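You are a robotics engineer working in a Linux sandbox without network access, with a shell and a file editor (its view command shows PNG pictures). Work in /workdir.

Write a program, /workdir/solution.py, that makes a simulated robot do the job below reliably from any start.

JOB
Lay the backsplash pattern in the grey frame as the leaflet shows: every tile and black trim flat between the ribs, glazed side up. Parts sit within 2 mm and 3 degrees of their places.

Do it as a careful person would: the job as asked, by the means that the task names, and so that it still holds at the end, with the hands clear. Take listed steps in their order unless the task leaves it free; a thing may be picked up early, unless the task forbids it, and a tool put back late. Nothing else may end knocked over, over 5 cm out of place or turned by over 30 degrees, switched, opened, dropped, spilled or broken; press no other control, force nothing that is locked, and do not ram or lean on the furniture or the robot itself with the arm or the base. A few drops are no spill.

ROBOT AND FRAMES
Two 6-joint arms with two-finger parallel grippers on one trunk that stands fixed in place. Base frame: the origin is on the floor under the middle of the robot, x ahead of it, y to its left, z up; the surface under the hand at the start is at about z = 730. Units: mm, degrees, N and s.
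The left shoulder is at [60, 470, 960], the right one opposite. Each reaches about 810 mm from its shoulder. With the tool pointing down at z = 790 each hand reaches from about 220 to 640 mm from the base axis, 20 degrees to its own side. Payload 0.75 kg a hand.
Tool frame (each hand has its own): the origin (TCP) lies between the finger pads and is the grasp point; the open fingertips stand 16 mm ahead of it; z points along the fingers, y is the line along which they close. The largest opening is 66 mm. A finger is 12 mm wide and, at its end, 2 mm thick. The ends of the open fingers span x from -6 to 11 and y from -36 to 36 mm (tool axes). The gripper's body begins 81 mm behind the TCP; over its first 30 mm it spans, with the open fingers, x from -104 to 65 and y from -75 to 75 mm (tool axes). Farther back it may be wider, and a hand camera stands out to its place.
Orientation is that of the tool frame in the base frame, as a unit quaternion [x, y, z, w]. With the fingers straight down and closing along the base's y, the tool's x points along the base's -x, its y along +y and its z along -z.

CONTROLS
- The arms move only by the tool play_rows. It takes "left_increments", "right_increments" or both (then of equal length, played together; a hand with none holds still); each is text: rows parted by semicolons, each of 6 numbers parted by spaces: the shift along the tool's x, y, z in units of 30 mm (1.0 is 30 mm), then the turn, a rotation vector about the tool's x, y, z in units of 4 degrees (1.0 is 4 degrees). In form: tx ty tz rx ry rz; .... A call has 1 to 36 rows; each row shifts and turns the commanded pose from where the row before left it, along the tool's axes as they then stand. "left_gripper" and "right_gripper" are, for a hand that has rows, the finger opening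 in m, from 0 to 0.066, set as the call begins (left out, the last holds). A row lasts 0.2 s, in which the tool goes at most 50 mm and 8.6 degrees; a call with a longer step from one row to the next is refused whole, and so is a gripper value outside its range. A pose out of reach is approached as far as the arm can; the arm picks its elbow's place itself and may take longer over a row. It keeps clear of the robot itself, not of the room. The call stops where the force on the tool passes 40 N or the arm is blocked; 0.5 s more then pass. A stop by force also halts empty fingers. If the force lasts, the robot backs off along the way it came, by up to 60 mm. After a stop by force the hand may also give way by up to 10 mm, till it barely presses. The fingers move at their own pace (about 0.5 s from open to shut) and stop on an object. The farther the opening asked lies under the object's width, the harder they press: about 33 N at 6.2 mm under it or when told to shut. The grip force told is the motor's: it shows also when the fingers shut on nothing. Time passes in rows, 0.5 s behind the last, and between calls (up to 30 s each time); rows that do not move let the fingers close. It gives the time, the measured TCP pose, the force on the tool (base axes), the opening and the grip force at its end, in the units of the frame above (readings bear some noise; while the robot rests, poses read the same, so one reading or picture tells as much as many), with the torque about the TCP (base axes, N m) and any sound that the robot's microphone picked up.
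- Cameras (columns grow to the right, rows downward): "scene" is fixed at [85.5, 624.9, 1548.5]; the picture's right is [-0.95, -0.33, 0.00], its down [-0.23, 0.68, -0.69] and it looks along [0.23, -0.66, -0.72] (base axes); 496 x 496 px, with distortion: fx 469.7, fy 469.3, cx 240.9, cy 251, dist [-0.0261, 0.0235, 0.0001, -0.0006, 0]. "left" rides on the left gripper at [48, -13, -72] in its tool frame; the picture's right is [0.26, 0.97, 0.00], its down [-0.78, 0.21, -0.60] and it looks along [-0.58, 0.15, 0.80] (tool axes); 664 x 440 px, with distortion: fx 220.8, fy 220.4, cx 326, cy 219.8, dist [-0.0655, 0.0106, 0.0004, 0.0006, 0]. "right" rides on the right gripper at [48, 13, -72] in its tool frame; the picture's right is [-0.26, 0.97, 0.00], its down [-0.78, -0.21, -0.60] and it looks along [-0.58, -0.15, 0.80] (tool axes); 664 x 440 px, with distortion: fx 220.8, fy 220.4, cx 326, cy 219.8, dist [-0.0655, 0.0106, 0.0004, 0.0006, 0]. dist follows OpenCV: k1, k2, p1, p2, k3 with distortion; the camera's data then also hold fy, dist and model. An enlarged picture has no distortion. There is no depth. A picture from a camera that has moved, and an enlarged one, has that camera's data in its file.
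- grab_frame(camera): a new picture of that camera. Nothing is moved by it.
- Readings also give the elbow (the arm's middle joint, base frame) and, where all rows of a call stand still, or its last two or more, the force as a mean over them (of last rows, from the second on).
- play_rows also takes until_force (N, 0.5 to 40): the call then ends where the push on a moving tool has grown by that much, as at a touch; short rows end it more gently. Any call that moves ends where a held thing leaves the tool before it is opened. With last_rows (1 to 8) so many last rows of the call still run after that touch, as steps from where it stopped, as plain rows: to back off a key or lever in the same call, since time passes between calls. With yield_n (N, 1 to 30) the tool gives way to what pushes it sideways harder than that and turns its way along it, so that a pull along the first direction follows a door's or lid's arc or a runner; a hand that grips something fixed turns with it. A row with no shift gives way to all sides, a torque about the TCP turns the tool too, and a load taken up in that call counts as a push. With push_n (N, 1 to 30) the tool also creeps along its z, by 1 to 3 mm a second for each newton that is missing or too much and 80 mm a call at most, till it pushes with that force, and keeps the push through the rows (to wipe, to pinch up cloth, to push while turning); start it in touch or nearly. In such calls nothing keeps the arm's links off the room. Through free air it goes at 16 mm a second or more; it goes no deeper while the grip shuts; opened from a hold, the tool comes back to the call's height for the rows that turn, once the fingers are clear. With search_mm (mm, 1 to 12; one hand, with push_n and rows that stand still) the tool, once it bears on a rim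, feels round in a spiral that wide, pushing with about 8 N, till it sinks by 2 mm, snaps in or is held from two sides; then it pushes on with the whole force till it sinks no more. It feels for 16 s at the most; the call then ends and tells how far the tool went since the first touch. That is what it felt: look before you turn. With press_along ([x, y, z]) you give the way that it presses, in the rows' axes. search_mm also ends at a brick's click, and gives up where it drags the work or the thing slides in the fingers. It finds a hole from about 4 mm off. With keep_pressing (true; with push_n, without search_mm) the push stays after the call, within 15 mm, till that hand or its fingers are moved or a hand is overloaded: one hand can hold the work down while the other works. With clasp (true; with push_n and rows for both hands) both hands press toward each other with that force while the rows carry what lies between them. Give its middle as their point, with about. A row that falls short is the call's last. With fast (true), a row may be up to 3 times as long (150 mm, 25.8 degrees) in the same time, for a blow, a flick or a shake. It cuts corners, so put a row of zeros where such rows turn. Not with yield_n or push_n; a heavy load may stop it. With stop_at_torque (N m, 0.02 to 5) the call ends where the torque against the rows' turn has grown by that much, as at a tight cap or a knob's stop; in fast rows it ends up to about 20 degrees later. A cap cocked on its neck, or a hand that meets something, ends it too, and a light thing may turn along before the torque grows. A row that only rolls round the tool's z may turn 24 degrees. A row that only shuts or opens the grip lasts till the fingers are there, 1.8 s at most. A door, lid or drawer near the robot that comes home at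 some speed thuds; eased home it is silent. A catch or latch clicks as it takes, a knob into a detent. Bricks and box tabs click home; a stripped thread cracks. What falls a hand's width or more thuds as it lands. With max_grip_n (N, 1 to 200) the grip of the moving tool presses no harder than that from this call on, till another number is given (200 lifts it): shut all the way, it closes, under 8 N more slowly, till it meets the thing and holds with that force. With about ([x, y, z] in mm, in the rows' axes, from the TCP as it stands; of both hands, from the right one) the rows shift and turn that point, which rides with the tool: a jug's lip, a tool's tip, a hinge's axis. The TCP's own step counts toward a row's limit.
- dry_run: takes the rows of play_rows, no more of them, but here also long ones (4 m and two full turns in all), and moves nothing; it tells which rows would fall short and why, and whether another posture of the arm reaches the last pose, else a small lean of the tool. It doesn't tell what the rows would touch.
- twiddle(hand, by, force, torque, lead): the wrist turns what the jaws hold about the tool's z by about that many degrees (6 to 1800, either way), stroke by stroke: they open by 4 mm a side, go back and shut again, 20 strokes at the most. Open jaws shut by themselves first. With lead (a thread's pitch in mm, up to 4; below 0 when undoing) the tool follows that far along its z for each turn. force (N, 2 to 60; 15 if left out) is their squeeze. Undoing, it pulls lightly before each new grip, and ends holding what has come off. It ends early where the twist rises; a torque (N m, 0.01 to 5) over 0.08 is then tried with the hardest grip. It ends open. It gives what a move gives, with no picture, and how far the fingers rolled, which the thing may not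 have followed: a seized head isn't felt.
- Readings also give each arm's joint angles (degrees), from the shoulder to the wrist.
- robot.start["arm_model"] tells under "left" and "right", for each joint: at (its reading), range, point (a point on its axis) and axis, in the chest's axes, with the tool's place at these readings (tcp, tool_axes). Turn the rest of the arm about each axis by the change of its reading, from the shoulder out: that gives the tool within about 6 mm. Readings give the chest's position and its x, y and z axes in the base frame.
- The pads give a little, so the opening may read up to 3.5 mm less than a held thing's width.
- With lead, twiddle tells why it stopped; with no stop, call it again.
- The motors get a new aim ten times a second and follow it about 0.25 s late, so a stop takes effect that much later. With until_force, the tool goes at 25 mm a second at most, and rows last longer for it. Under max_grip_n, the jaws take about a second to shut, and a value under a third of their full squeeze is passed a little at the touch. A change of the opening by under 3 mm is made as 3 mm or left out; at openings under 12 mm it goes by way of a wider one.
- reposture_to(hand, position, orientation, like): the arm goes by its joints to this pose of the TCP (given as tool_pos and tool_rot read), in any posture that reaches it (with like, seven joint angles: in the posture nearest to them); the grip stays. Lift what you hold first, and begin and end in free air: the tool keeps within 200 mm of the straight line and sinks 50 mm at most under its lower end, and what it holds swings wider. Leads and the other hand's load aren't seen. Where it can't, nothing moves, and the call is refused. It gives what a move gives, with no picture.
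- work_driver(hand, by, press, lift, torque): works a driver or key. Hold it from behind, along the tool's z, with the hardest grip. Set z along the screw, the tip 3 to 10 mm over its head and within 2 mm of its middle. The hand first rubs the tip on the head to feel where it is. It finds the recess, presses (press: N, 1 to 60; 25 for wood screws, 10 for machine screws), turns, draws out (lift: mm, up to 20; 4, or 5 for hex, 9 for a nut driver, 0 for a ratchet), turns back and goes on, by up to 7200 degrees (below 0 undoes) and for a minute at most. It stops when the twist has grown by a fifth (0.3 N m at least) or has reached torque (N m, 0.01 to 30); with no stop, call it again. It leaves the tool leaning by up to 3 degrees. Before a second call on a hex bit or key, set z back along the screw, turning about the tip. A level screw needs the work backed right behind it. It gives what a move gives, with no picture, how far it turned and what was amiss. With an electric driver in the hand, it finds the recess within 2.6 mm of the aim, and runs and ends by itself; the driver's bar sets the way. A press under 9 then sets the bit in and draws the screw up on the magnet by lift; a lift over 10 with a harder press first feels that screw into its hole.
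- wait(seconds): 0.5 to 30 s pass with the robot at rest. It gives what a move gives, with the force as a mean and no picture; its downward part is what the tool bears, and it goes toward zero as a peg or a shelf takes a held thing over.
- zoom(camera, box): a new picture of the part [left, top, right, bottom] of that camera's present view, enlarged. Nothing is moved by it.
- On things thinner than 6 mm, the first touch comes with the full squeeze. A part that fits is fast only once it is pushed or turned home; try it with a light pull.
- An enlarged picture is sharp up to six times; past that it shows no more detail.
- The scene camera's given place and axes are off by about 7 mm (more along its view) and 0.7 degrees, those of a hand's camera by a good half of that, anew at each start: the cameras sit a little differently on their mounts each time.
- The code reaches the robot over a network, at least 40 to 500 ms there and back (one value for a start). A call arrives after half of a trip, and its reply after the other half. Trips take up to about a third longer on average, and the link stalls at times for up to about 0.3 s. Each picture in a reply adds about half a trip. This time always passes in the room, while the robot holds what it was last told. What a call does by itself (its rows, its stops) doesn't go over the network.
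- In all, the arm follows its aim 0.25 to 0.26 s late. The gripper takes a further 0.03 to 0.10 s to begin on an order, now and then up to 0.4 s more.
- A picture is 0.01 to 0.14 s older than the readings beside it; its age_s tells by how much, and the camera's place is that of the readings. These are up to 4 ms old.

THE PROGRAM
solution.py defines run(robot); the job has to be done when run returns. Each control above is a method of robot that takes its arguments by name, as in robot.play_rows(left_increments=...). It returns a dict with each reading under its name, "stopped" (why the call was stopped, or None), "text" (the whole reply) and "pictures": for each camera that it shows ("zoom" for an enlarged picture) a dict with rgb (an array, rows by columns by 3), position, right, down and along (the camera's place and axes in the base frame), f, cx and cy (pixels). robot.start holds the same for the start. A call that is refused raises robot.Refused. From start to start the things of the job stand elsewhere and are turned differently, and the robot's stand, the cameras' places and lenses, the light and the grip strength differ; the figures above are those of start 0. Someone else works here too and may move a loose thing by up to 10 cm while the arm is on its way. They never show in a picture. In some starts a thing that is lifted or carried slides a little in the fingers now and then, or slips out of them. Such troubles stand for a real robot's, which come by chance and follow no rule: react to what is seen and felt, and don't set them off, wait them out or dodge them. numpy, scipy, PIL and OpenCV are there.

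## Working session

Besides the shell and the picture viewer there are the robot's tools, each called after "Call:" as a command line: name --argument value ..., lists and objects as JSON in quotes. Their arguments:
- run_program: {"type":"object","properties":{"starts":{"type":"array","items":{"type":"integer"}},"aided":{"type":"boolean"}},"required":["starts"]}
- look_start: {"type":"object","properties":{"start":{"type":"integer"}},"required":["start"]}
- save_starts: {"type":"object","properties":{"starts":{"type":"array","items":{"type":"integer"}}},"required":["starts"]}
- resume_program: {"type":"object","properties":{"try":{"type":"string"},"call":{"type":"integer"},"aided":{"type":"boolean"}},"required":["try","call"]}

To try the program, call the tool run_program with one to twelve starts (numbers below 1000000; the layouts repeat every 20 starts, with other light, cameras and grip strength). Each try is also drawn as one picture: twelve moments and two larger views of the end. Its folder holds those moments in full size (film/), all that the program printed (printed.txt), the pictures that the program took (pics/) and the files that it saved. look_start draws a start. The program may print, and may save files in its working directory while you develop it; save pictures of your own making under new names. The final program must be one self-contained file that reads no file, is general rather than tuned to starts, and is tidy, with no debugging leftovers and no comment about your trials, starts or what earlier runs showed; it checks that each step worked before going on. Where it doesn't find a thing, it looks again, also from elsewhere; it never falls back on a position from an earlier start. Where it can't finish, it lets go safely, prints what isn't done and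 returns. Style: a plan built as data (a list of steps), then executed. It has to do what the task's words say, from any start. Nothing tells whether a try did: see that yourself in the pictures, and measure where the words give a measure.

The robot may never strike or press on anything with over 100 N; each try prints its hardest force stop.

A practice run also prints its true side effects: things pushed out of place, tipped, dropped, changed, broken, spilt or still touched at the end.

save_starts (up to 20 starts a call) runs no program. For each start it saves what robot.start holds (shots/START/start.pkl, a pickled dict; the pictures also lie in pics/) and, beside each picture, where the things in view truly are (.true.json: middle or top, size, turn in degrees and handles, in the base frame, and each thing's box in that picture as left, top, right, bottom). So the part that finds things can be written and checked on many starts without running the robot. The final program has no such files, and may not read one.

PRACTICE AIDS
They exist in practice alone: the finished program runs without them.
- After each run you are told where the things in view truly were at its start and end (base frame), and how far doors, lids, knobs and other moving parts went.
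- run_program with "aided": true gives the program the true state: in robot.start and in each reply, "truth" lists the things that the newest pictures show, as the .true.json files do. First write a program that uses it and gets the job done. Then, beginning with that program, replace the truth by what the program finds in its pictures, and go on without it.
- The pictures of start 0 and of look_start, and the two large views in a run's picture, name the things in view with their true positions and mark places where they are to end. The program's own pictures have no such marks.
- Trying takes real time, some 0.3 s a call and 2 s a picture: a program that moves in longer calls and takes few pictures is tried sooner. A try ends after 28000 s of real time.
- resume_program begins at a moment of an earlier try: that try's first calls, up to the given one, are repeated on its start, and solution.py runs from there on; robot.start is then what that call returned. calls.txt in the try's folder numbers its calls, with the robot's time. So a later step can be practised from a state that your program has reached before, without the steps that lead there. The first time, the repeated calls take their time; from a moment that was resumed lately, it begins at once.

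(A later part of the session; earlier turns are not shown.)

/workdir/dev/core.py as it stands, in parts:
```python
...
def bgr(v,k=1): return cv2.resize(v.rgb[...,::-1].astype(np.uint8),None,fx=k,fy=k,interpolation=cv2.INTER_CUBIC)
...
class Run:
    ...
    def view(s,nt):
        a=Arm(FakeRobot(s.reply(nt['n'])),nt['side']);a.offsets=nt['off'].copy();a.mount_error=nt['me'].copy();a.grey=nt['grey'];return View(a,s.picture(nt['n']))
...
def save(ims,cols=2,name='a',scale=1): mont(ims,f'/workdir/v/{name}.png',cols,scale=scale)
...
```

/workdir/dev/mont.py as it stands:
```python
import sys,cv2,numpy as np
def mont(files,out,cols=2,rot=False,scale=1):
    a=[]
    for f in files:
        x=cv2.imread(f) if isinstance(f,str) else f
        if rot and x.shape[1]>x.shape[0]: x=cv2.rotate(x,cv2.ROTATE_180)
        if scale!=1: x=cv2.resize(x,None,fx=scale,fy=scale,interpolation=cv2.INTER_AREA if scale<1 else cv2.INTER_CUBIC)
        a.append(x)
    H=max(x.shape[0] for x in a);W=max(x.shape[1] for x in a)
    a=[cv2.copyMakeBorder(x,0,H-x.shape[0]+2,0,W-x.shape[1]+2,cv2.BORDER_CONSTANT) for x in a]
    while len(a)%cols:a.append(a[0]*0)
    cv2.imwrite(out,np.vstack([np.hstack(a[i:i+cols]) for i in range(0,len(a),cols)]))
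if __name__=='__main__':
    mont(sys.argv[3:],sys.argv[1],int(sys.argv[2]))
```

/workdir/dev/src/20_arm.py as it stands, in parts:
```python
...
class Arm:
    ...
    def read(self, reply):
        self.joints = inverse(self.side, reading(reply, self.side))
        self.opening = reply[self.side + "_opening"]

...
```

```bash
cd /workdir/dev; cat src/60_cell* src/70_hand* src/80_run*; cat core.py
```

```text
# ---------------------------------------------------------------- looking

TRAVEL_Z = 832.0
FLOOR_SPOTS = box_corners(np.arange(-1.5, 2) * GRID, np.arange(-2.5, 3) * GRID, (0,))
# Where the cameras look for loose parts, from the frame's middle: first the likely spots, then the whole board.
LIKELY_SPOTS = [(-170, -40), (-110, -340), (-60, -230), (10, -360), (-110, 340), (-60, 250), (30, 330)]
BOARD_SPOTS = list(itertools.product((-180, -60, 60), range(-420, 421, 105)))
# How far a seated part's corners may seem to be from their places: along, across and in height.
SEATED = np.array([PLAY + 0.9, PLAY + 0.9, 2.4])


class Failure(Exception):
    """A step that did not work."""


class Cell:
    """The robot, and what it knows about the frame and the parts."""

    def __init__(self, robot):
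        self.robot = robot
        self.arms = {side: Arm(robot, side) for side in SIDES}
        self.calibration = Calibration(self.arms)
        self.parts = []

    @property
    def frame(self):
        return self.calibration.frame

    @property
    def laid(self):
        return [part for part in self.parts if part.place]

    @property
    def missing(self):
        return Counter(place.kind for place in PLACES) - Counter(part.kind for part in self.parts)

    def look(self, arm, tag=""):
        view = View(arm, self.robot.grab_frame(camera=arm.side)["pictures"][arm.side])
        snap(self, arm, tag)  # DEV
        return view

    def travel(self, arm, goal, **options):
        """Goes up, across and down, so that nothing on the board is touched."""
        if not arm.command_known and not arm.move(raised(arm.pose, max(0.0, 890 - arm.pose[2, 3])), free=False):
            arm.reposture(arm.pose)
        ends = [raised(pose, max(0.0, TRAVEL_Z - pose[2, 3])) for pose in (arm.pose, goal)]
        stopped = arm.move(*ends, goal, step=40, **options)
        if stopped:
            raise Failure(f"the {arm.side} arm stopped on its way: {stopped}")

    def park(self, arm):
        if norm((arm.pose - parking(arm.side))[:3, 3]) > 30:
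            self.travel(arm, parking(arm.side))

    def use(self, side):
        """This arm, with the other one out of its way."""
        for other in self.arms.values():
            if other.side != side:
                self.park(other)
        return self.arms[side]

    def look_at(self, target, distance, yaw=0.0, side=None):
        """A picture of this point, by the given or else the nearer arm; None if neither can get a view of it."""
        for arm in sorted(self.arms.values(), key=lambda arm: (arm.side != side, norm(target - shoulder(arm.side)))):
            pose = viewpoint(arm, target, distance, yaw)
            if pose is not None:
                self.travel(self.use(arm.side), pose, opening=FULL_OPENING)
                return self.look(arm, "at")
        return None

    def see_frame(self, view):
        """Corrects the calibration by the ribs and the laid tiles; gives the frame's pose in this picture, or None."""
        pose, prior = self.calibration.expect(view)
        hidden = view.covered([apply(view.from_base @ part.pose, part.corners(1.0)) for part in self.parts])
        loose = view.covered([apply(view.from_base @ part.pose, part.corners(2.0))
                              for part in self.parts if not part.place])
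        tiles = [part_edges(view, part, pose @ part.place.pose, loose, self.laid, part.place.pose)
                 for part in self.laid if not part.is_trim]
        fit = fit_frame(view, pose, prior, hidden, tiles)
        say("frame", view.arm.side, fit.agreeing, fit.visible, "moved", twist(inv(pose) @ fit.pose))  # DEV
        if fit.support < 0.55 or fit.agreeing < 60:
            return None
        surprise = twist(inv(pose) @ fit.pose)[[0, 1, 5]]
        if np.any(np.abs(surprise) > 3 * np.sqrt(np.diag(prior)[[0, 1, 5]])):
            self.calibration.loosen(norm(surprise[:2]), abs(surprise[2]))
        self.calibration.update(view, fit)
        for part in self.laid:
            part.pose = self.frame @ part.place.pose
        return inv(view.from_base) @ fit.pose

    def see_part(self, view, part, prior, with_end=False):
        """Corrects a part's pose by this picture; false if it is not there."""
        fit = fit_part(view, part, view.from_base @ part.pose, prior, self.parts)
        say("part", fit.agreeing, fit.visible, "moved", twist(inv(view.from_base @ part.pose) @ fit.pose), fit.information[0, 0].round())  # DEV
        if fit.support < 0.55 or fit.agreeing < 20 or with_end and fit.information[0, 0] < 3:
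            return False
        part.pose = inv(view.from_base) @ fit.pose
        return True

    def is_seated(self, view, frame, part, place):
        """Whether this picture, with the frame's pose in it, shows the part flat in its place."""
        if frame is None or not self.see_part(view, part, spread(2, 2, 2, 3, 3, 2)):
            return False
        corners = part.corners()[::2]
        say("SEAT", place.name, np.abs(apply(part.error(frame @ place.pose), corners) - corners).max(0), twist(part.error(frame @ place.pose)), truth(self, part, place.pose))  # DEV
        return bool(np.all(np.abs(apply(part.error(frame @ place.pose), corners) - corners) < SEATED))

    def view_of_place(self, place, side=None):
        """A picture that shows the whole of a place, and the frame's pose in it."""
        distance = 110 + 0.4 * SIZES[place.shape][0]
        view = self.look_at(apply(self.frame, (place.x, place.y, 10)), distance, side=side)
        return view, view and self.see_frame(view)

    def calibrate(self):
        """Finds the frame, and from its ribs how the arms and their cameras truly stand."""
        views = [View(arm, self.robot.start["pictures"][side]) for side, arm in self.arms.items()]
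        for view in views:
            view.arm.mount_error = twist(camera_mount(view.arm.side) @ locate_fingers(view).pose)
        seen = inv(views[0].from_base) @ fit_frame(views[0], *self.calibration.expect(views[0]), views[0].covered()).pose
        self.calibration.frame_state[:2] = seen[:2, 3]
        self.calibration.covariance[:2, :2] = spread(20, 20)
        for arm in self.arms.values():
            arm.reposture(parking(arm.side))
        for side, sign in SIDES.items():
            for (x, y), distance, yaw in (((-40, 40), 200, -10), ((-20, 70), 170, -70), ((-60, 20), 150, 10)):
                view = self.look_at(apply(self.frame, (x, y * sign, 0)), distance, yaw * sign, side)
                if self.see_frame(view) is not None and view.arm.grey is None:
                    floor = view.project(apply(view.from_base @ self.frame, FLOOR_SPOTS))
                    view.arm.grey = np.median(view.at(view.rgb, floor[~view.at(view.covered(), floor)]), 0)

    def survey(self, near=None):
        """Looks over the board, from this point outward, until every part is accounted for."""
        spots = [apply(self.frame, (*spot, 0)) for spot in LIKELY_SPOTS + BOARD_SPOTS]
        if near is not None:
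            spots = sorted(spots + [near], key=lambda spot: norm(spot - near))
        for spot in spots:
            if not self.missing:
                break
            view = self.look_at(spot, 330)
            for part in find_parts(view, self.frame, self.laid) if view else ():
                say("   found", part.colour, part.shape, twist(part.pose))  # DEV
                self.parts = [other for other in self.parts if other.place or not other.overlaps(part)] + [part]
        say("survey missing", dict(self.missing), len(self.parts))  # DEV


# ---------------------------------------------------------------- handling

class Hand:
    """An arm at work on one step."""

    def __init__(self, cell, step, failures):
        self.cell, self.step, self.part, self.failures = cell, step, step.part, failures
        self.arm = cell.use(step.arm.side)
        self.frame, self.origin, self.in_tool = cell.frame, None, None

    @property
    def holds(self):
        return abs(self.arm.opening - (self.part.size[1] - 1)) < 2.5 + abs(self.step.grip.roll) / 8

    def tool_for(self, pose):
        return pose @ inv(self.in_tool)

    def follow(self):
        if self.in_tool is not None:
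            self.part.pose = self.arm.pose @ self.in_tool

    def move(self, *waypoints, **options):
        stopped = self.arm.move(*waypoints, **options)
        self.follow()
        if stopped:
            raise Failure(f"the {self.arm.side} arm stopped: {stopped}")

    def carry(self, goal):
        try:
            self.cell.travel(self.arm, goal)
        finally:
            self.follow()

    def pick(self):
        cell, arm, part, grip = self.cell, self.arm, self.part, self.step.grip
        part.pose = part.pose @ motion(rz=self.step.turn)
        prior = spread(5, 5, 1.5, 0.3, 0.2, 3) if part.is_trim else spread(5, 5, 3, 0.7, 0.7, 3)

        def grasp(height=0.0):
            return raised(part.pose @ grip.tool_in_part(part), height)

        def find(with_end=False):
            if not cell.see_part(cell.look(arm, "pick"), part, prior, with_end):
                raise Failure("the part is no longer where it was seen")

        over_end = raised(part.pose @ replace(grip, offset=30 - part.size[0] / 2).tool_in_part(part), 50)
        if part.is_trim and arm.reaches(over_end):
            cell.travel(arm, over_end, opening=part.size[1] + grip.room)
            find(with_end=True)
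            prior[0, 0] = 0.3
            self.move(grasp(50), grasp(PICK_HOVER))
        else:
            cell.travel(arm, grasp(PICK_HOVER), opening=part.size[1] + grip.room)
        find()
        self.move(grasp(12))
        find()
        self.move(grasp(), step=6)
        arm.settle(grasp(), (2.5, 1.0, 2.0))
        say("grasp miss", twist(inv(grasp()) @ arm.pose))  # DEV
        reached = arm.is_at(grasp(), (5.0, 2.5, 4.0))
        if reached:
            arm.grip(0)
        if not (reached and self.holds):
            self.failures[arm.side, grip] += 1
            raise Failure("the fingers did not get hold of the part")
        held, self.origin = inv(arm.pose) @ part.pose, arm.pose
        self.in_tool = motion(held[0, 3], 0, held[2, 3], ry=np.degrees(np.arctan2(-held[0, 2], -held[2, 2]))) @ DOWN
        self.move(raised(arm.pose, 25))
        self.see_held(cell.look(arm, "lifted"))

    def see_held(self, view):
        """Corrects how the part sits between the fingers."""
        if not self.holds:
            raise Failure("the part has left the fingers")
        prior = spread(4, 0.7, 1.0, 0.7, 1.5, 0.7) if self.part.is_trim else spread(3, 0.7, 2, 1, 3, 1)
        fit = fit_part(view, self.part, view.from_tool @ self.in_tool, prior)
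        say("held", fit.agreeing, fit.visible, "moved", twist(inv(view.from_tool @ self.in_tool) @ fit.pose), self.arm.opening)  # DEV
        if fit.support > 0.5:
            self.in_tool = inv(view.from_tool) @ fit.pose
        self.follow()

    def look(self, tag=""):
        """Measures the held part and the frame in one picture; false if the frame does not show in it."""
        view = self.cell.look(self.arm, tag)
        self.see_held(view)
        frame = self.cell.see_frame(view)
        self.frame = self.cell.frame if frame is None else frame
        self.follow()
        return frame is not None

    def release(self):
        self.arm.grip(self.part.size[1] + (14 if self.part.is_trim else 8))
        self.in_tool = None
        self.move(raised(self.arm.pose, 35), step=12, free=False)

    def let_go(self):
        """After a failure: puts back what is still held, and comes clear."""
        if self.in_tool is not None and self.holds:
            self.carry(raised(self.origin, LAY_HOVER))
            self.move(self.origin, step=6, free=False)
        self.release()

    def put_down(self):
        rest = self.step.rest
        self.carry(raised(self.tool_for(rest), LAY_HOVER))
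        if over_frame(self.frame, rest[:3, 3]):
            self.look("rest")
        self.move(raised(self.tool_for(rest), 5))
        self.move(raised(self.tool_for(rest), -2), free=False, step=4)
        self.release()
        self.part.pose = rest

    def tool_at(self, gap):
        return self.tool_for(self.frame @ self.step.entry.pose(self.part, gap))

    def gap(self):
        """How far the part is from home in its corner of the ribs: along, across and above."""
        entry = self.step.entry
        corner = entry.corner(self.part)
        edge = np.array([corner, corner * (-1, 1, 1)])
        gaps = (apply(inv(self.frame @ entry.seat) @ self.part.pose, edge) - edge) * (*-entry.toward, 1)
        return np.array([gaps[0, 0], gaps[:, 1].max(), gaps[:, 2].min()])

    def draw_in(self):
        """Slides the part home in small steps, barely touching. True once a picture shows it there."""
        ride, home = (0.0, np.array([0.3, 0.6, 1.5])) if self.part.is_trim else (0.8, np.array([0.5, 0.5, 2.5]))
        urge = np.zeros(3)
        for _ in range(10):
            gap = self.gap()
            if np.all(gap < home):
                self.look("seated")
                say("gap seated", self.gap())  # DEV
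                if np.all(self.gap() < home + 0.3):
                    return True
                continue
            apart = gap > home
            aim = np.where(apart, np.maximum(gap - 3, -0.7) - urge, np.clip(gap, -1.3, 0) - 0.2)
            aim[2] = ride - urge[2]
            if gap[2] > 4 and urge[2] < 2:
                aim[:2] = np.clip(gap[:2], 1.2, self.step.entry.slack)
            self.move(self.tool_at(aim), step=3, free=False)
            stuck = apart & (self.gap() > gap - 0.4)
            urge = np.where(stuck, np.minimum(urge + 0.8, 3.2), urge * apart / 2)
            say("gap", self.gap(), "aimed", aim, twist(inv(self.frame @ self.step.entry.pose(self.part, gap)) @ self.part.pose)[3:], self.arm.lead)  # DEV
        return False

    def lay(self, place):
        """Lowers the part beside its corner of the ribs, draws it home, lets go and looks whether it lies flat."""
        cell, part, entry = self.cell, self.part, self.step.entry
        self.carry(self.tool_at((*entry.slack, LAY_HOVER + 6 * part.is_trim)))
        if not self.look("hover"):
            raise Failure("the frame is no longer where it was seen")
        say("gap hover", self.gap(), "aim", entry.slack)  # DEV
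        for _ in range(3):
            self.arm.settle(self.tool_at((*entry.slack, 9)), (1.2, 1.5, 0.8))
            self.follow()
            say("gap above", self.gap())  # DEV
            self.move(self.tool_at((*entry.slack, 0.5)), step=4, free=False)
            self.look("landed")
            say("gap landed", self.gap(), twist(inv(self.frame @ entry.pose(part, (0, 0, 0))) @ part.pose)[3:], self.arm.lead)  # DEV
            if self.draw_in():
                break
        self.release()
        part.pose = cell.frame @ entry.seat
        view = None if part.is_trim else cell.look(self.arm, "laid")
        if (view and cell.is_seated(view, cell.see_frame(view), part, place)
                or cell.is_seated(*cell.view_of_place(place, self.arm.side), part, place)):
            part.place, part.pose = place, cell.frame @ place.pose
        else:
            self.failures[self.arm.side, entry.direction] += 1
            say("NOT SEATED")  # DEV


# ---------------------------------------------------------------- the plan

def fill(cell, place):
    """Brings a part to this place, and starts afresh from whatever goes wrong on the way."""
    failures, trouble = Counter(), "it does not lie flat"
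    for _ in range(8):
        loose = [part for part in cell.parts if part.kind == place.kind and not part.place]
        strays = [part for part in loose if over_frame(cell.frame, part.pose[:3, 3])]
        step = loose and Planner(cell.arms, cell.frame, cell.parts, failures).next_step(strays or loose, place)
        if not step:
            raise Failure("there is no such part within reach")
        say("STEP", place.name, step.arm.side, step.grip, "call", cell.robot.n, step.entry and (step.entry.toward, step.entry.roll, heading(step.entry.seat)))  # DEV
        hand = Hand(cell, step, failures)
        try:
            hand.pick()
            if step.entry:
                hand.lay(place)
            else:
                hand.put_down()
        except Failure as failure:
            trouble = str(failure)
            print(f"{place.name}: {trouble}")
            hand.let_go()
            cell.parts.remove(step.part)
            cell.survey(near=step.part.pose[:3, 3])
        if step.part.place:
            return
    raise Failure(trouble)


def check_pattern(cell):
    """Looks at every laid part once more, and lays again any that is out of its place."""
    unchecked = cell.laid
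    while unchecked:
        part = unchecked.pop(0)
        view, frame = cell.view_of_place(part.place)
        if cell.is_seated(view, frame, part, part.place):
            unchecked = [other for other in unchecked if other.is_trim or norm((other.pose - part.pose)[:2, 3]) > 110
                         or not cell.is_seated(view, frame, other, other.place)]
        else:
            place, part.place = part.place, None
            fill(cell, place)


PLAN = [("find the frame", Cell.calibrate, ()),
        ("find the parts", Cell.survey, ()),
        *((f"lay the {place.name}", fill, (place,)) for place in PLACES),
        ("check the pattern", check_pattern, ())]


def run(robot):
    cell = Cell(robot)
    for number, (name, action, arguments) in enumerate(PLAN):
        try:
            action(cell, *arguments)
            checkpoint(cell, number)  # DEV
        except (Failure, robot.Refused) as failure:
            print(f"Could not {name}: {failure}. Not done: {', '.join(step[0] for step in PLAN[number:])}.")
            break
    for arm in cell.arms.values():
        cell.park(arm)
import glob,os,pickle,json,sys,time
_d=os.path.dirname(os.path.abspath(__file__))
for _f in sorted(glob.glob(_d+'/src/[0-9]*.py')): exec(compile(open(_f).read(),_f,'exec'))
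from mont import mont
np.set_printoptions(precision=2,suppress=True,linewidth=200)
class FakeRobot:
    def __init__(s,start): s.start=start
def bgr(v,k=1): return cv2.resize(v.rgb[...,::-1].astype(np.uint8),None,fx=k,fy=k,interpolation=cv2.INTER_CUBIC)
def dots(v,im,X,col=(0,0,255),k=1):
    for u in v.project(X[X[:,2]>10]):
        if abs(u).max()<5000: cv2.circle(im,tuple((((u+.5)*k-.5)*16).astype(int)),10,col,-1,cv2.LINE_AA,4)
    return im
def outl(im,m,col=(0,255,0)):
    cv2.drawContours(im,cv2.findContours(m.astype(np.uint8),cv2.RETR_LIST,cv2.CHAIN_APPROX_NONE)[0],-1,col,1);return im
def shot(s): return pickle.load(open(f'/workdir/shots/{s}/start.pkl','rb'))
class Run:
    def __init__(s,n,st=None):
        s.dir=glob.glob(f'/workdir/runs/{n:03d}_start{"*" if st is None else st}')[0];s.log,s.notes=pickle.load(open(s.dir+'/log.pkl','rb'))
    def picture(s,i,cam=None):
        k=cam or list(s.log[i][2]['pictures'])[0];p=dict(s.log[i][2]['pictures'][k]);p['rgb']=cv2.imread(s.file(i,k))[...,::-1].copy();return p
    def file(s,i,k):
        if i==0: return f'{s.dir}/pics/000_{k}.png'
        fs=sorted((f for f in glob.glob(s.dir+'/pics/*.png') if '/000_' not in f),key=lambda f:int(os.path.basename(f).split('_')[0]))
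        return fs[-sum(1 for l in s.log[i:] if l[2].get('pictures'))]
    def reply(s,i):
        while i and 'left_tool_pos' not in s.log[i][2]: i-=1
        return s.log[i][2] if 'left_tool_pos' in s.log[i][2] else shot(0)
    def view(s,nt):
        a=Arm(FakeRobot(s.reply(nt['n'])),nt['side']);a.offsets=nt['off'].copy();a.mount_error=nt['me'].copy();a.grey=nt['grey'];return View(a,s.picture(nt['n']))
    def commands(s,h):
        T=reading(s.log[0][2],h)
        for i,(n,kw,r,_) in enumerate(s.log):
            if n=='play_rows' and h+'_increments' in kw:
                for row in kw[h+'_increments'].split(';'): T=T@motion(*np.array(row.split(),float)*[30,30,30,4,4,4])
                yield i,T,reading(r,h),r
def show_part(v,p,pose,m=None,k=2,crop=True,others=()):
    m=v.covered() if m is None else m
    e=part_edges(v,p,pose,m,others);im=bgr(v,k);dots(v,im,apply(pose,e.points),(0,0,255),k)
    for u in e.find(v,pose,4)[2]: cv2.circle(im,tuple((((u+.5)*k-.5)*16).astype(int)),12,(0,255,0),-1,cv2.LINE_AA,4)
    outl(im,cv2.resize(m.astype(np.uint8),None,fx=k,fy=k,interpolation=cv2.INTER_NEAREST),(255,128,0))
    if crop:
        u=v.project(apply(pose,e.points));c=((u.clip(0,[im.shape[1]/k,im.shape[0]/k]).min(0)+u.clip(0,[im.shape[1]/k,im.shape[0]/k]).max(0))/2*k).astype(int)
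        x0=int(np.clip(c[0]-260,0,max(0,im.shape[1]-520)));y0=int(np.clip(c[1]-220,0,max(0,im.shape[0]-440)));im=im[y0:y0+440,x0:x0+520]
    return im
def say(*a): print('  ',*a)
PL={p.name:p for p in itertools.chain(*LEAFLET)}
def parts_of(nt): return [Part(a,b,p.copy(),PL.get(n)) for a,b,p,n,s in nt['parts']]
def save(ims,cols=2,name='a',scale=1): mont(ims,f'/workdir/v/{name}.png',cols,scale=scale)
def frame_edges(v,nt):
    parts=parts_of(nt);laid=[p for p in parts if p.place];pose=v.from_base@nt['frame']
    hidden=v.covered([apply(v.from_base@p.pose,p.corners(1.0)) for p in parts]);loose=v.covered([apply(v.from_base@p.pose,p.corners(2.0)) for p in parts if not p.place])
    return pose,[Edges(RIB_POINTS,RIB_DIRECTIONS,v.light,ridge_response,hidden)]+[part_edges(v,p,pose@p.place.pose,loose,laid,p.place.pose) for p in laid if not p.is_trim]
def show_edges(v,pose,sets,k=2,reach=3):
    im=bgr(v,k)
    for e in sets:
        X=apply(pose,e.points);ok=(X[:,2]>15)&(norm(X,axis=1)<2.3*v.focal)&~v.at(e.hidden,v.project(X));dots(v,im,X[ok],(0,0,255),k)
        for u in e.find(v,pose,reach)[2]: cv2.circle(im,tuple((((u+.5)*k-.5)*16).astype(int)),12,(0,255,0),-1,cv2.LINE_AA,4)
    return im
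```

```bash
cd /workdir; ls runs; ls runs/015_start0 | head -40; tail -c 3500 runs/015_start0/printed.txt
```

```text
002_start0
003_start7
004_start0
005_start3
006_start3
007_start0
008_start16
009_start16
010_start16
011_start16
012_start16
013_start0
014_start0
015_start0
015_start16
015_start4
calls.txt
cp_0.pkl
cp_1.pkl
cp_10.pkl
cp_11.pkl
cp_12.pkl
cp_13.pkl
cp_14.pkl
cp_15.pkl
cp_16.pkl
cp_17.pkl
cp_2.pkl
cp_3.pkl
cp_4.pkl
cp_5.pkl
cp_6.pkl
cp_7.pkl
cp_8.pkl
cp_9.pkl
film
film.png
log.pkl
pics
printed.txt
solution.py
-0.09]
   gap [-0.5   1.86  2.99] aimed [-0.7 -0.7  0. ] [ 0.25 -0.18  0.26] [-0.36  0.04 -2.43 -0.04  0.7   0.09]
   gap [1.41 0.46 0.88] aimed [-0.7 -1.5  0. ] [ 0.15  0.14 -0.02] [-0.42 -1.65 -1.15 -0.24  0.7  -0.13]
   gap [-2.11  1.99  3.77] aimed [-0.7 -0.2  0. ] [ 0.48 -0.19  0.14] [-0.18  0.08 -2.4  -0.58  0.8   0.19]
   gap [-1.81  0.66  0.99] aimed [-1.5 -0.7  0. ] [-0.08 -0.21  0.01] [-0.36 -0.44 -0.37 -0.17  0.26  0.3 ]
   gap [-1.29  0.25  0.44] aimed [-1.5 -0.7  0. ] [ 0.03  0.02 -0.02] [-0.28 -1.85 -0.85 -0.09  0.56 -0.07]
   held 60 69 moved [-0.25 -0.19 -0.38  0.01 -1.68  0.  ] 13.3
   frame right 140 306 moved [ 0.81 -0.22 -0.37  0.07 -0.07 -0.04]
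   gap seated [-1.68  0.53  0.39]
   frame right 831 1014 moved [ 1.22 -0.87  0.14 -0.16 -0.08  0.01]
   part 154 173 moved [ 1.09  0.07  3.64  0.42 -2.25 -0.05] 3.0
   SEAT left trim [0.68 0.43 7.5 ] [ 0.6   0.34  3.78  0.5  -2.22 -0.04] 
   NOT SEATED
   STEP left trim left Grip(lean=0, offset=0, roll=0.0, room=14.0) call 640 (array([ 1, -1]), 12, np.float64(0.0))
   part 184 196 moved [ 2.72  0.6  -1.6   0.    0.03 -0.16] 3.0
left trim: the part is no longer where it was seen
      found white square [680.42  80.05 754.02   0.04   0.03 171.37]
      found white square [675.28  15.66 753.99   0.06  -0.04 178.21]
      found white square [681.96  90.02 754.     0.05  -0.02 175.31]
      found white square [676.25  26.89 754.     0.09   0.01 171.42]
      found white long [ 761.88 -140.42  753.81   -0.05   -0.02   95.61]
      found white long [754.55 -67.33 753.74   0.01   0.03  95.88]
      found black short trim [ 403.61 -315.39  764.19   -0.24    0.02    0.17]
      found white square [631.58 177.84 753.92  -0.05   0.   173.75]
      found black long trim [253.53 -59.83 764.32  -0.02  -0.07  90.04]
      found black long trim [210.42 -60.03 763.99   0.03  -0.02  89.99]
      found black long trim [253.61 -59.61 764.24   0.09  -0.17  90.08]
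      found black long trim [210.51 -62.61 764.02   0.    -0.    89.94]
      found black long trim [253.33 -63.86 764.29  -0.01  -0.06  90.12]
      found black long trim [210.41 -63.74 764.02  -0.01   0.02  90.09]
      found black short trim [210.47 -11.97 764.01  -0.01   0.01  89.77]
   survey missing {} 25
   STEP left trim right Grip(lean=0, offset=-45, roll=0.0, room=14.0) call 681 (array([-1, -1]), 15, np.float64(0.0))
   part 196 196 moved [-2.6  -2.57 -4.51  0.    0.05 -0.02] 45.0
   part 196 196 moved [ 0.24  0.26  0.1   0.   -0.01 -0.03] 100.0
   part 196 196 moved [ 0.09 -0.07  0.09  0.    0.13 -0.02] 149.0
   grasp miss [ 0.16 -0.73  0.83 -0.26 -0.2   0.23]
   held 63 63 moved [0.01 0.43 0.06 0.01 0.66 0.32] 13.3
   held 66 74 moved [-8.91 -0.06  1.   -0.06  2.78 -0.79] 13.8
   frame right 193 374 moved [ 0.37 -0.1  -0.27  0.01 -0.11 -0.03]
left trim: the frame is no longer where it was seen
      found black short trim [499.49 -28.44 786.85  -0.53  -6.77  91.68]
      found black short trim [ 402.98 -320.61  764.03    0.06    0.    179.36]
   survey missing {} 26
   STEP left trim right Grip(lean=0, offset=-45, roll=0.0, room=14.0) call 700 (array([-1, -1]), 15, np.float64(0.0))
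   part 89 196 moved [ 0.01 -9.5  -0.77  0.01 -0.   -1.16] 1.0
left trim: the part is no longer where it was seen
   survey missing {} 25
Could not lay the left trim: the part is no longer where it was seen. Not done: lay the left trim, lay the right trim, lay the far trim, lay the near trim, check the pattern.
calls 705 real s 1218 robot s 904.3
```

View /workdir/start0/pics/000_scene.png

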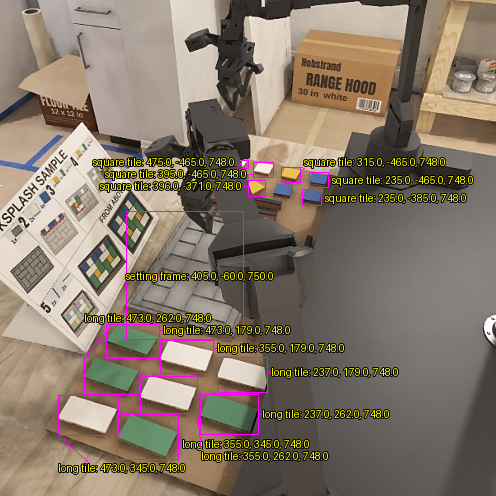

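View /workdir/runs/015_start0/film.png

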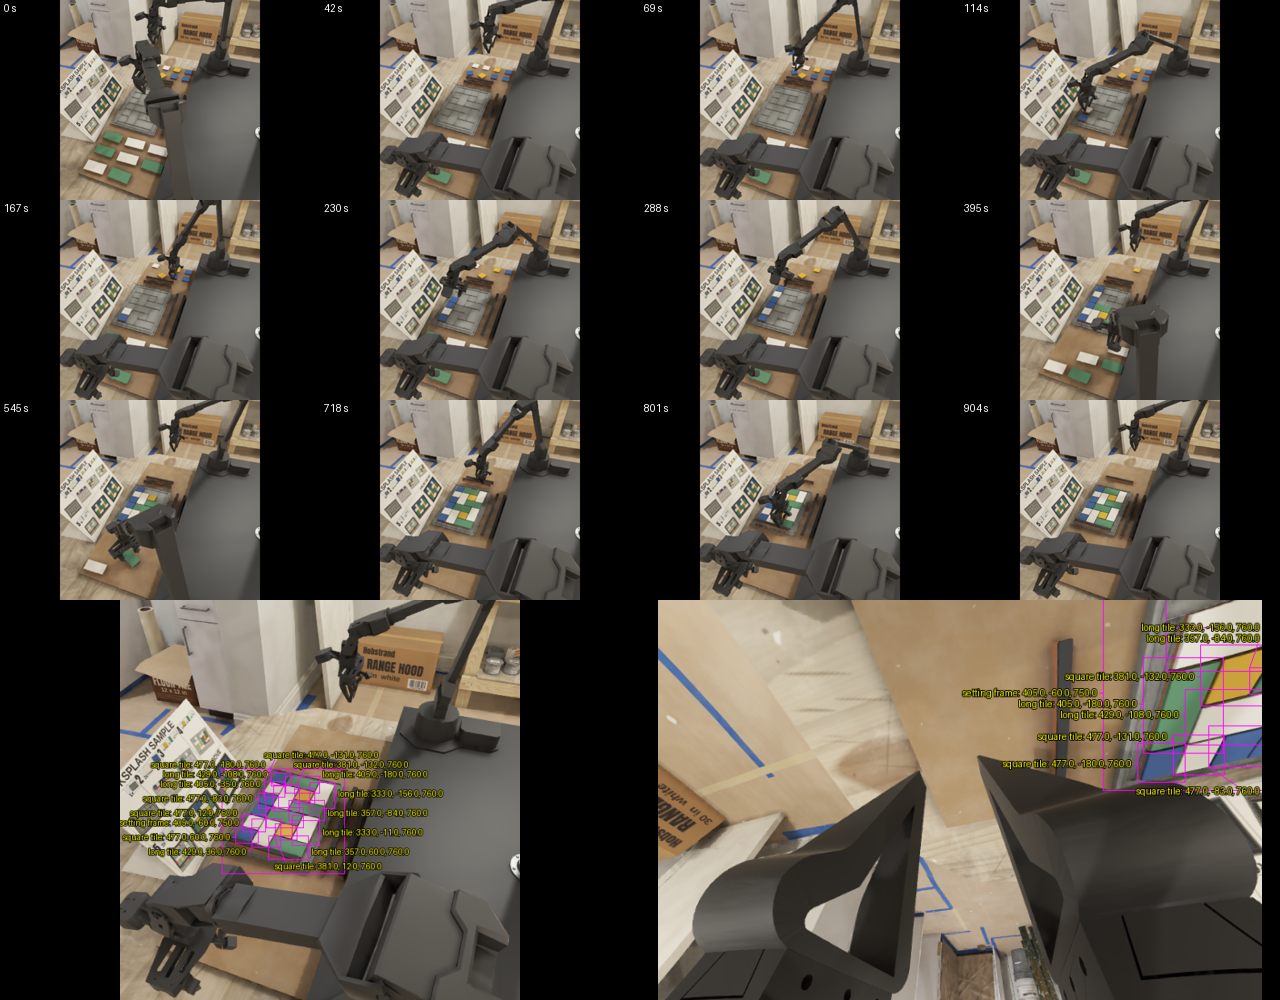

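```bash
cd /workdir; grep -n "checkpoint 17" runs/015_start*/printed.txt; awk '/checkpoint 17/{f=1} f' runs/015_start0/printed.txt | head -75 | cut -c1-170
```

```text
runs/015_start0/printed.txt:514:checkpoint 17 call 536
runs/015_start16/printed.txt:474:checkpoint 17 call 541
checkpoint 17 call 536
   STEP left trim left Grip(lean=0, offset=0, roll=0.0, room=14.0) call 536 (array([ 1, -1]), 12, np.float64(0.0))
   part 81 196 moved [ 4.03  9.13  0.6   0.   -0.01  0.23] 0.0
left trim: the part is no longer where it was seen
   survey missing {} 20
   STEP left trim right Grip(lean=0, offset=-45, roll=0.0, room=14.0) call 540 (array([ 1, -1]), 15, np.float64(0.0))
   part 196 196 moved [ 2.29  1.29 -3.3  -0.   -0.03  0.2 ] 45.0
   part 196 196 moved [ 0.32  0.02 -0.09  0.    0.03 -0.03] 93.0
   part 196 196 moved [-0.1   0.2   0.2  -0.    0.12 -0.05] 143.0
   grasp miss [ 0.06  0.54 -0.42 -0.02  0.07 -0.19]
   held 65 65 moved [ 0.23  0.02  0.24 -0.01  0.24 -0.31] 13.3
   held 64 69 moved [-4.5  -0.07  0.07 -0.02  0.18 -0.06] 13.3
   frame right 189 359 moved [ 1.52  0.69  0.39  0.04 -0.2  -0.24]
left trim: the frame is no longer where it was seen
      found black short trim [ 403.68 -319.11  763.76    0.04   -0.03  179.94]
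      found black short trim [ 407.19 -274.87  764.09   -0.      0.04    0.12]
   survey missing {} 20
   STEP left trim right Grip(lean=0, offset=-45, roll=0.0, room=14.0) call 559 (array([ 1, -1]), 15, np.float64(0.0))
   part 196 196 moved [-0.78  0.9  -3.72 -0.   -0.02  0.1 ] 49.0
   part 196 196 moved [ 0.02 -0.11 -0.1   0.   -0.01 -0.02] 96.0
   part 196 196 moved [ 0.02  0.06  0.42 -0.    0.12 -0.04] 159.0
   grasp miss [-0.98  0.23 -0.34 -0.   -0.23 -0.23]
   held 65 65 moved [-0.13  0.19  0.29 -0.    0.45 -0.07] 13.3
   held 66 68 moved [-3.32 -0.04  0.13 -0.02  0.06 -0.04] 13.3
   frame right 195 362 moved [ 1.52  0.6   0.52  0.04 -0.19 -0.21]
left trim: the frame is no longer where it was seen
      found black short trim [ 403.37 -318.84  763.76    0.02    0.02   -0.08]
      found black short trim [ 409.22 -274.92  764.09    0.06    0.    179.92]
   survey missing {} 20
   STEP left trim right Grip(lean=0, offset=-45, roll=0.0, room=14.0) call 577 (array([ 1, -1]), 15, np.float64(0.0))
   part 196 196 moved [-0.55  0.74 -3.63  0.    0.    0.12] 50.0
   part 196 196 moved [ 0.16 -0.17 -0.18  0.   -0.   -0.05] 98.0
   part 196 196 moved [-0.11  0.08  0.69 -0.    0.11 -0.01] 155.0
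   grasp miss [-2.    0.6  -0.25 -0.22 -0.37  0.27]
   held 67 67 moved [ 0.12  0.31 -0.03  0.01  0.24  0.06] 13.3
   held 66 67 moved [-0.63 -0.08  0.1  -0.02  0.12 -0.07] 13.3
   frame right 194 368 moved [ 1.44  0.42  0.32  0.06 -0.16 -0.3 ]
left trim: the frame is no longer where it was seen
      found black short trim [ 403.5  -319.25  763.76    0.02   -0.02  179.99]
      found black short trim [ 410.19 -276.15  764.09    0.06    0.    179.62]
   survey missing {} 20
   STEP left trim right Grip(lean=0, offset=-45, roll=0.0, room=14.0) call 595 (array([ 1, -1]), 15, np.float64(0.0))
   part 196 196 moved [-0.88  0.91 -3.57 -0.   -0.02  0.13] 50.0
   part 196 196 moved [ 0.25  0.16  0.    0.    0.05 -0.05] 92.0
   part 196 196 moved [-0.08  0.17  0.   -0.    0.13 -0.04] 149.0
   grasp miss [ 1.32 -0.79  0.57  0.35  0.38  0.09]
   held 62 62 moved [-0.03  0.48 -0.01  0.02  0.55  0.28] 13.3
   held 63 65 moved [-2.64 -0.03  0.17 -0.02  0.1  -0.05] 13.3
   frame right 206 357 moved [ 1.25  0.61  0.69  0.04 -0.18 -0.28]
   gap hover [15.55 -0.21 13.23] aim [3.5 3.5]
   gap above [3.72 2.12 5.53]
   held 61 73 moved [-9.31 -0.6   2.23 -0.13  3.02 -0.95] 13.3
   frame right 147 296 moved [ 0.64  0.62 -0.34 -0.05 -0.11 -0.04]
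   gap landed [13.08  3.1  -1.72] [ 0.01  2.9  -1.12] [-0.01  0.33 -2.95 -0.38  0.99  0.14]
   gap [12.92  0.31  1.11] aimed [10.08  0.1   0.  ] [ 0.07  0.34 -0.7 ] [-0.18 -1.19 -1.43 -0.58  0.62  0.2 ]
   gap [10.5   3.59  1.81] aimed [ 9.12 -0.2   0.  ] [0.24 0.22 0.22] [-0.44 -0.28 -1.48 -0.54  0.03  0.15]
   gap [10.44  3.64  1.44] aimed [7.1  0.59 0.  ] [0.13 0.33 0.19] [-0.55  0.1  -2.24 -0.56  0.22  0.86]
   gap [10.65  3.04  1.34] aimed [ 6.24 -0.16 -0.8 ] [0.13 0.33 0.2 ] [-0.64 -1.53 -0.68 -0.54  0.32 -0.02]
   gap [11.04  2.65  0.93] aimed [ 5.65 -0.36  0.  ] [0.   0.57 0.27] [-0.65  0.3  -0.6  -0.69  0.17  0.13]
   gap [11.46  1.25  0.53] aimed [ 5.24 -1.55  0.  ] [-0.    0.57  0.29] [-0.7  -1.36 -1.2  -0.69  0.45  0.15]
   gap [9.9  2.77 2.47] aimed [ 5.26 -1.3   0.  ] [ 0.26  0.4  -0.17] [-0.7  -0.01 -1.77 -0.62 -0.08  0.34]
   gap [11.09  0.47  0.44] aimed [ 5.3  -1.63  0.  ] [ 0.13  0.53 -0.05] [-0.66 -1.3  -1.34 -0.74  0.64 -0.13]
   gap [10.85  3.43  0.71] aimed [ 5.69 -0.2   0.  ] [0.24 0.55 0.16] [-0.63  0.23 -2.57 -0.82  0.43 -0.07]
   gap [10.74  3.69  0.63] aimed [4.65 0.43 0.  ] [-0.35  0.67  0.21] [-0.75 -0.19 -1.57 -0.51 -0.66  0.64]
   gap above [ 2.67  4.52 10.55]
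   held 58 68 moved [ 5.38  0.48 -1.15  0.05 -1.47  0.38] 13.3
   frame right 141 296 moved [ 0.88 -0.01 -0.11 -0.05 -0.08 -0.04]
   gap landed [-1.17  2.17  1.8 ] [-0.15 -1.33  0.1 ] [-0.2   0.77 -2.54 -0.12  0.98  0.43]
   gap [0.54 1.07 0.85] aimed [-1.37 -0.7   0.  ] [ 0.15 -0.18  0.16] [-0.49 -1.32 -1.93  0.03  1.28 -0.09]
   gap [-0.5   1.86  2.99] aimed [-0.7 -0.7  0. ] [ 0.25 -0.18  0.26] [-0.36  0.04 -2.43 -0.04  0.7   0.09]
   gap [1.41 0.46 0.88] aimed [-0.7 -1.5  0. ] [ 0.15  0.14 -0.02] [-0.42 -1.65 -1.15 -0.24  0.7  -0.13]
   gap [-2.11  1.99  3.77] aimed [-0.7 -0.2  0. ] [ 0.48 -0.19  0.14] [-0.18  0.08 -2.4  -0.58  0.8   0.19]
   gap [-1.81  0.66  0.99] aimed [-1.5 -0.7  0. ] [-0.08 -0.21  0.01] [-0.36 -0.44 -0.37 -0.17  0.26  0.3 ]
   gap [-1.29  0.25  0.44] aimed [-1.5 -0.7  0. ] [ 0.03  0.02 -0.02] [-0.28 -1.85 -0.85 -0.09  0.56 -0.07]
   held 60 69 moved [-0.25 -0.19 -0.38  0.01 -1.68  0.  ] 13.3
```

```bash
cd /workdir/dev; cat q16.py; cat > q18.py <<'E'
exec(open('core.py').read())
r=Run(15,0)
ns=[n for n in r.notes if n['n']>594 and n['n']<645]
print([(n['n'],n['tag']) for n in ns])
ims=[bgr(r.view(n),1) for n in ns if n['tag'] in('lifted','hover','landed','at')][:6]
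save(ims,2)
E
python3 q18.py
```

```text
from core import *
r=Run(15,0);ims=[]
for nt in r.notes:
    if 595<nt['n']<640 and nt['tag'] in('lifted','hover','landed','seated','at'):
        v=r.view(nt);p=[p for p in parts_of(nt) if p.shape=='short trim'];p=max(p,key=lambda p:p.pose[2,3])
        f=fit_part(v,p,v.from_base@p.pose,spread(4, 0.7, 1.0, 0.7, 1.5, 0.7));print(nt['n'],nt['tag'],f.agreeing,f.visible,twist(inv(v.from_tool)@f.pose@DOWN))
        im=show_part(v,p,f.pose,crop=False);ims.append(im[60:760,460:1000])
save(ims,3)
[(595, 'at'), (597, 'pick'), (599, 'pick'), (601, 'pick'), (605, 'lifted'), (607, 'hover'), (613, 'landed'), (629, 'landed'), (636, 'seated'), (640, 'at'), (643, 'pick')]
```

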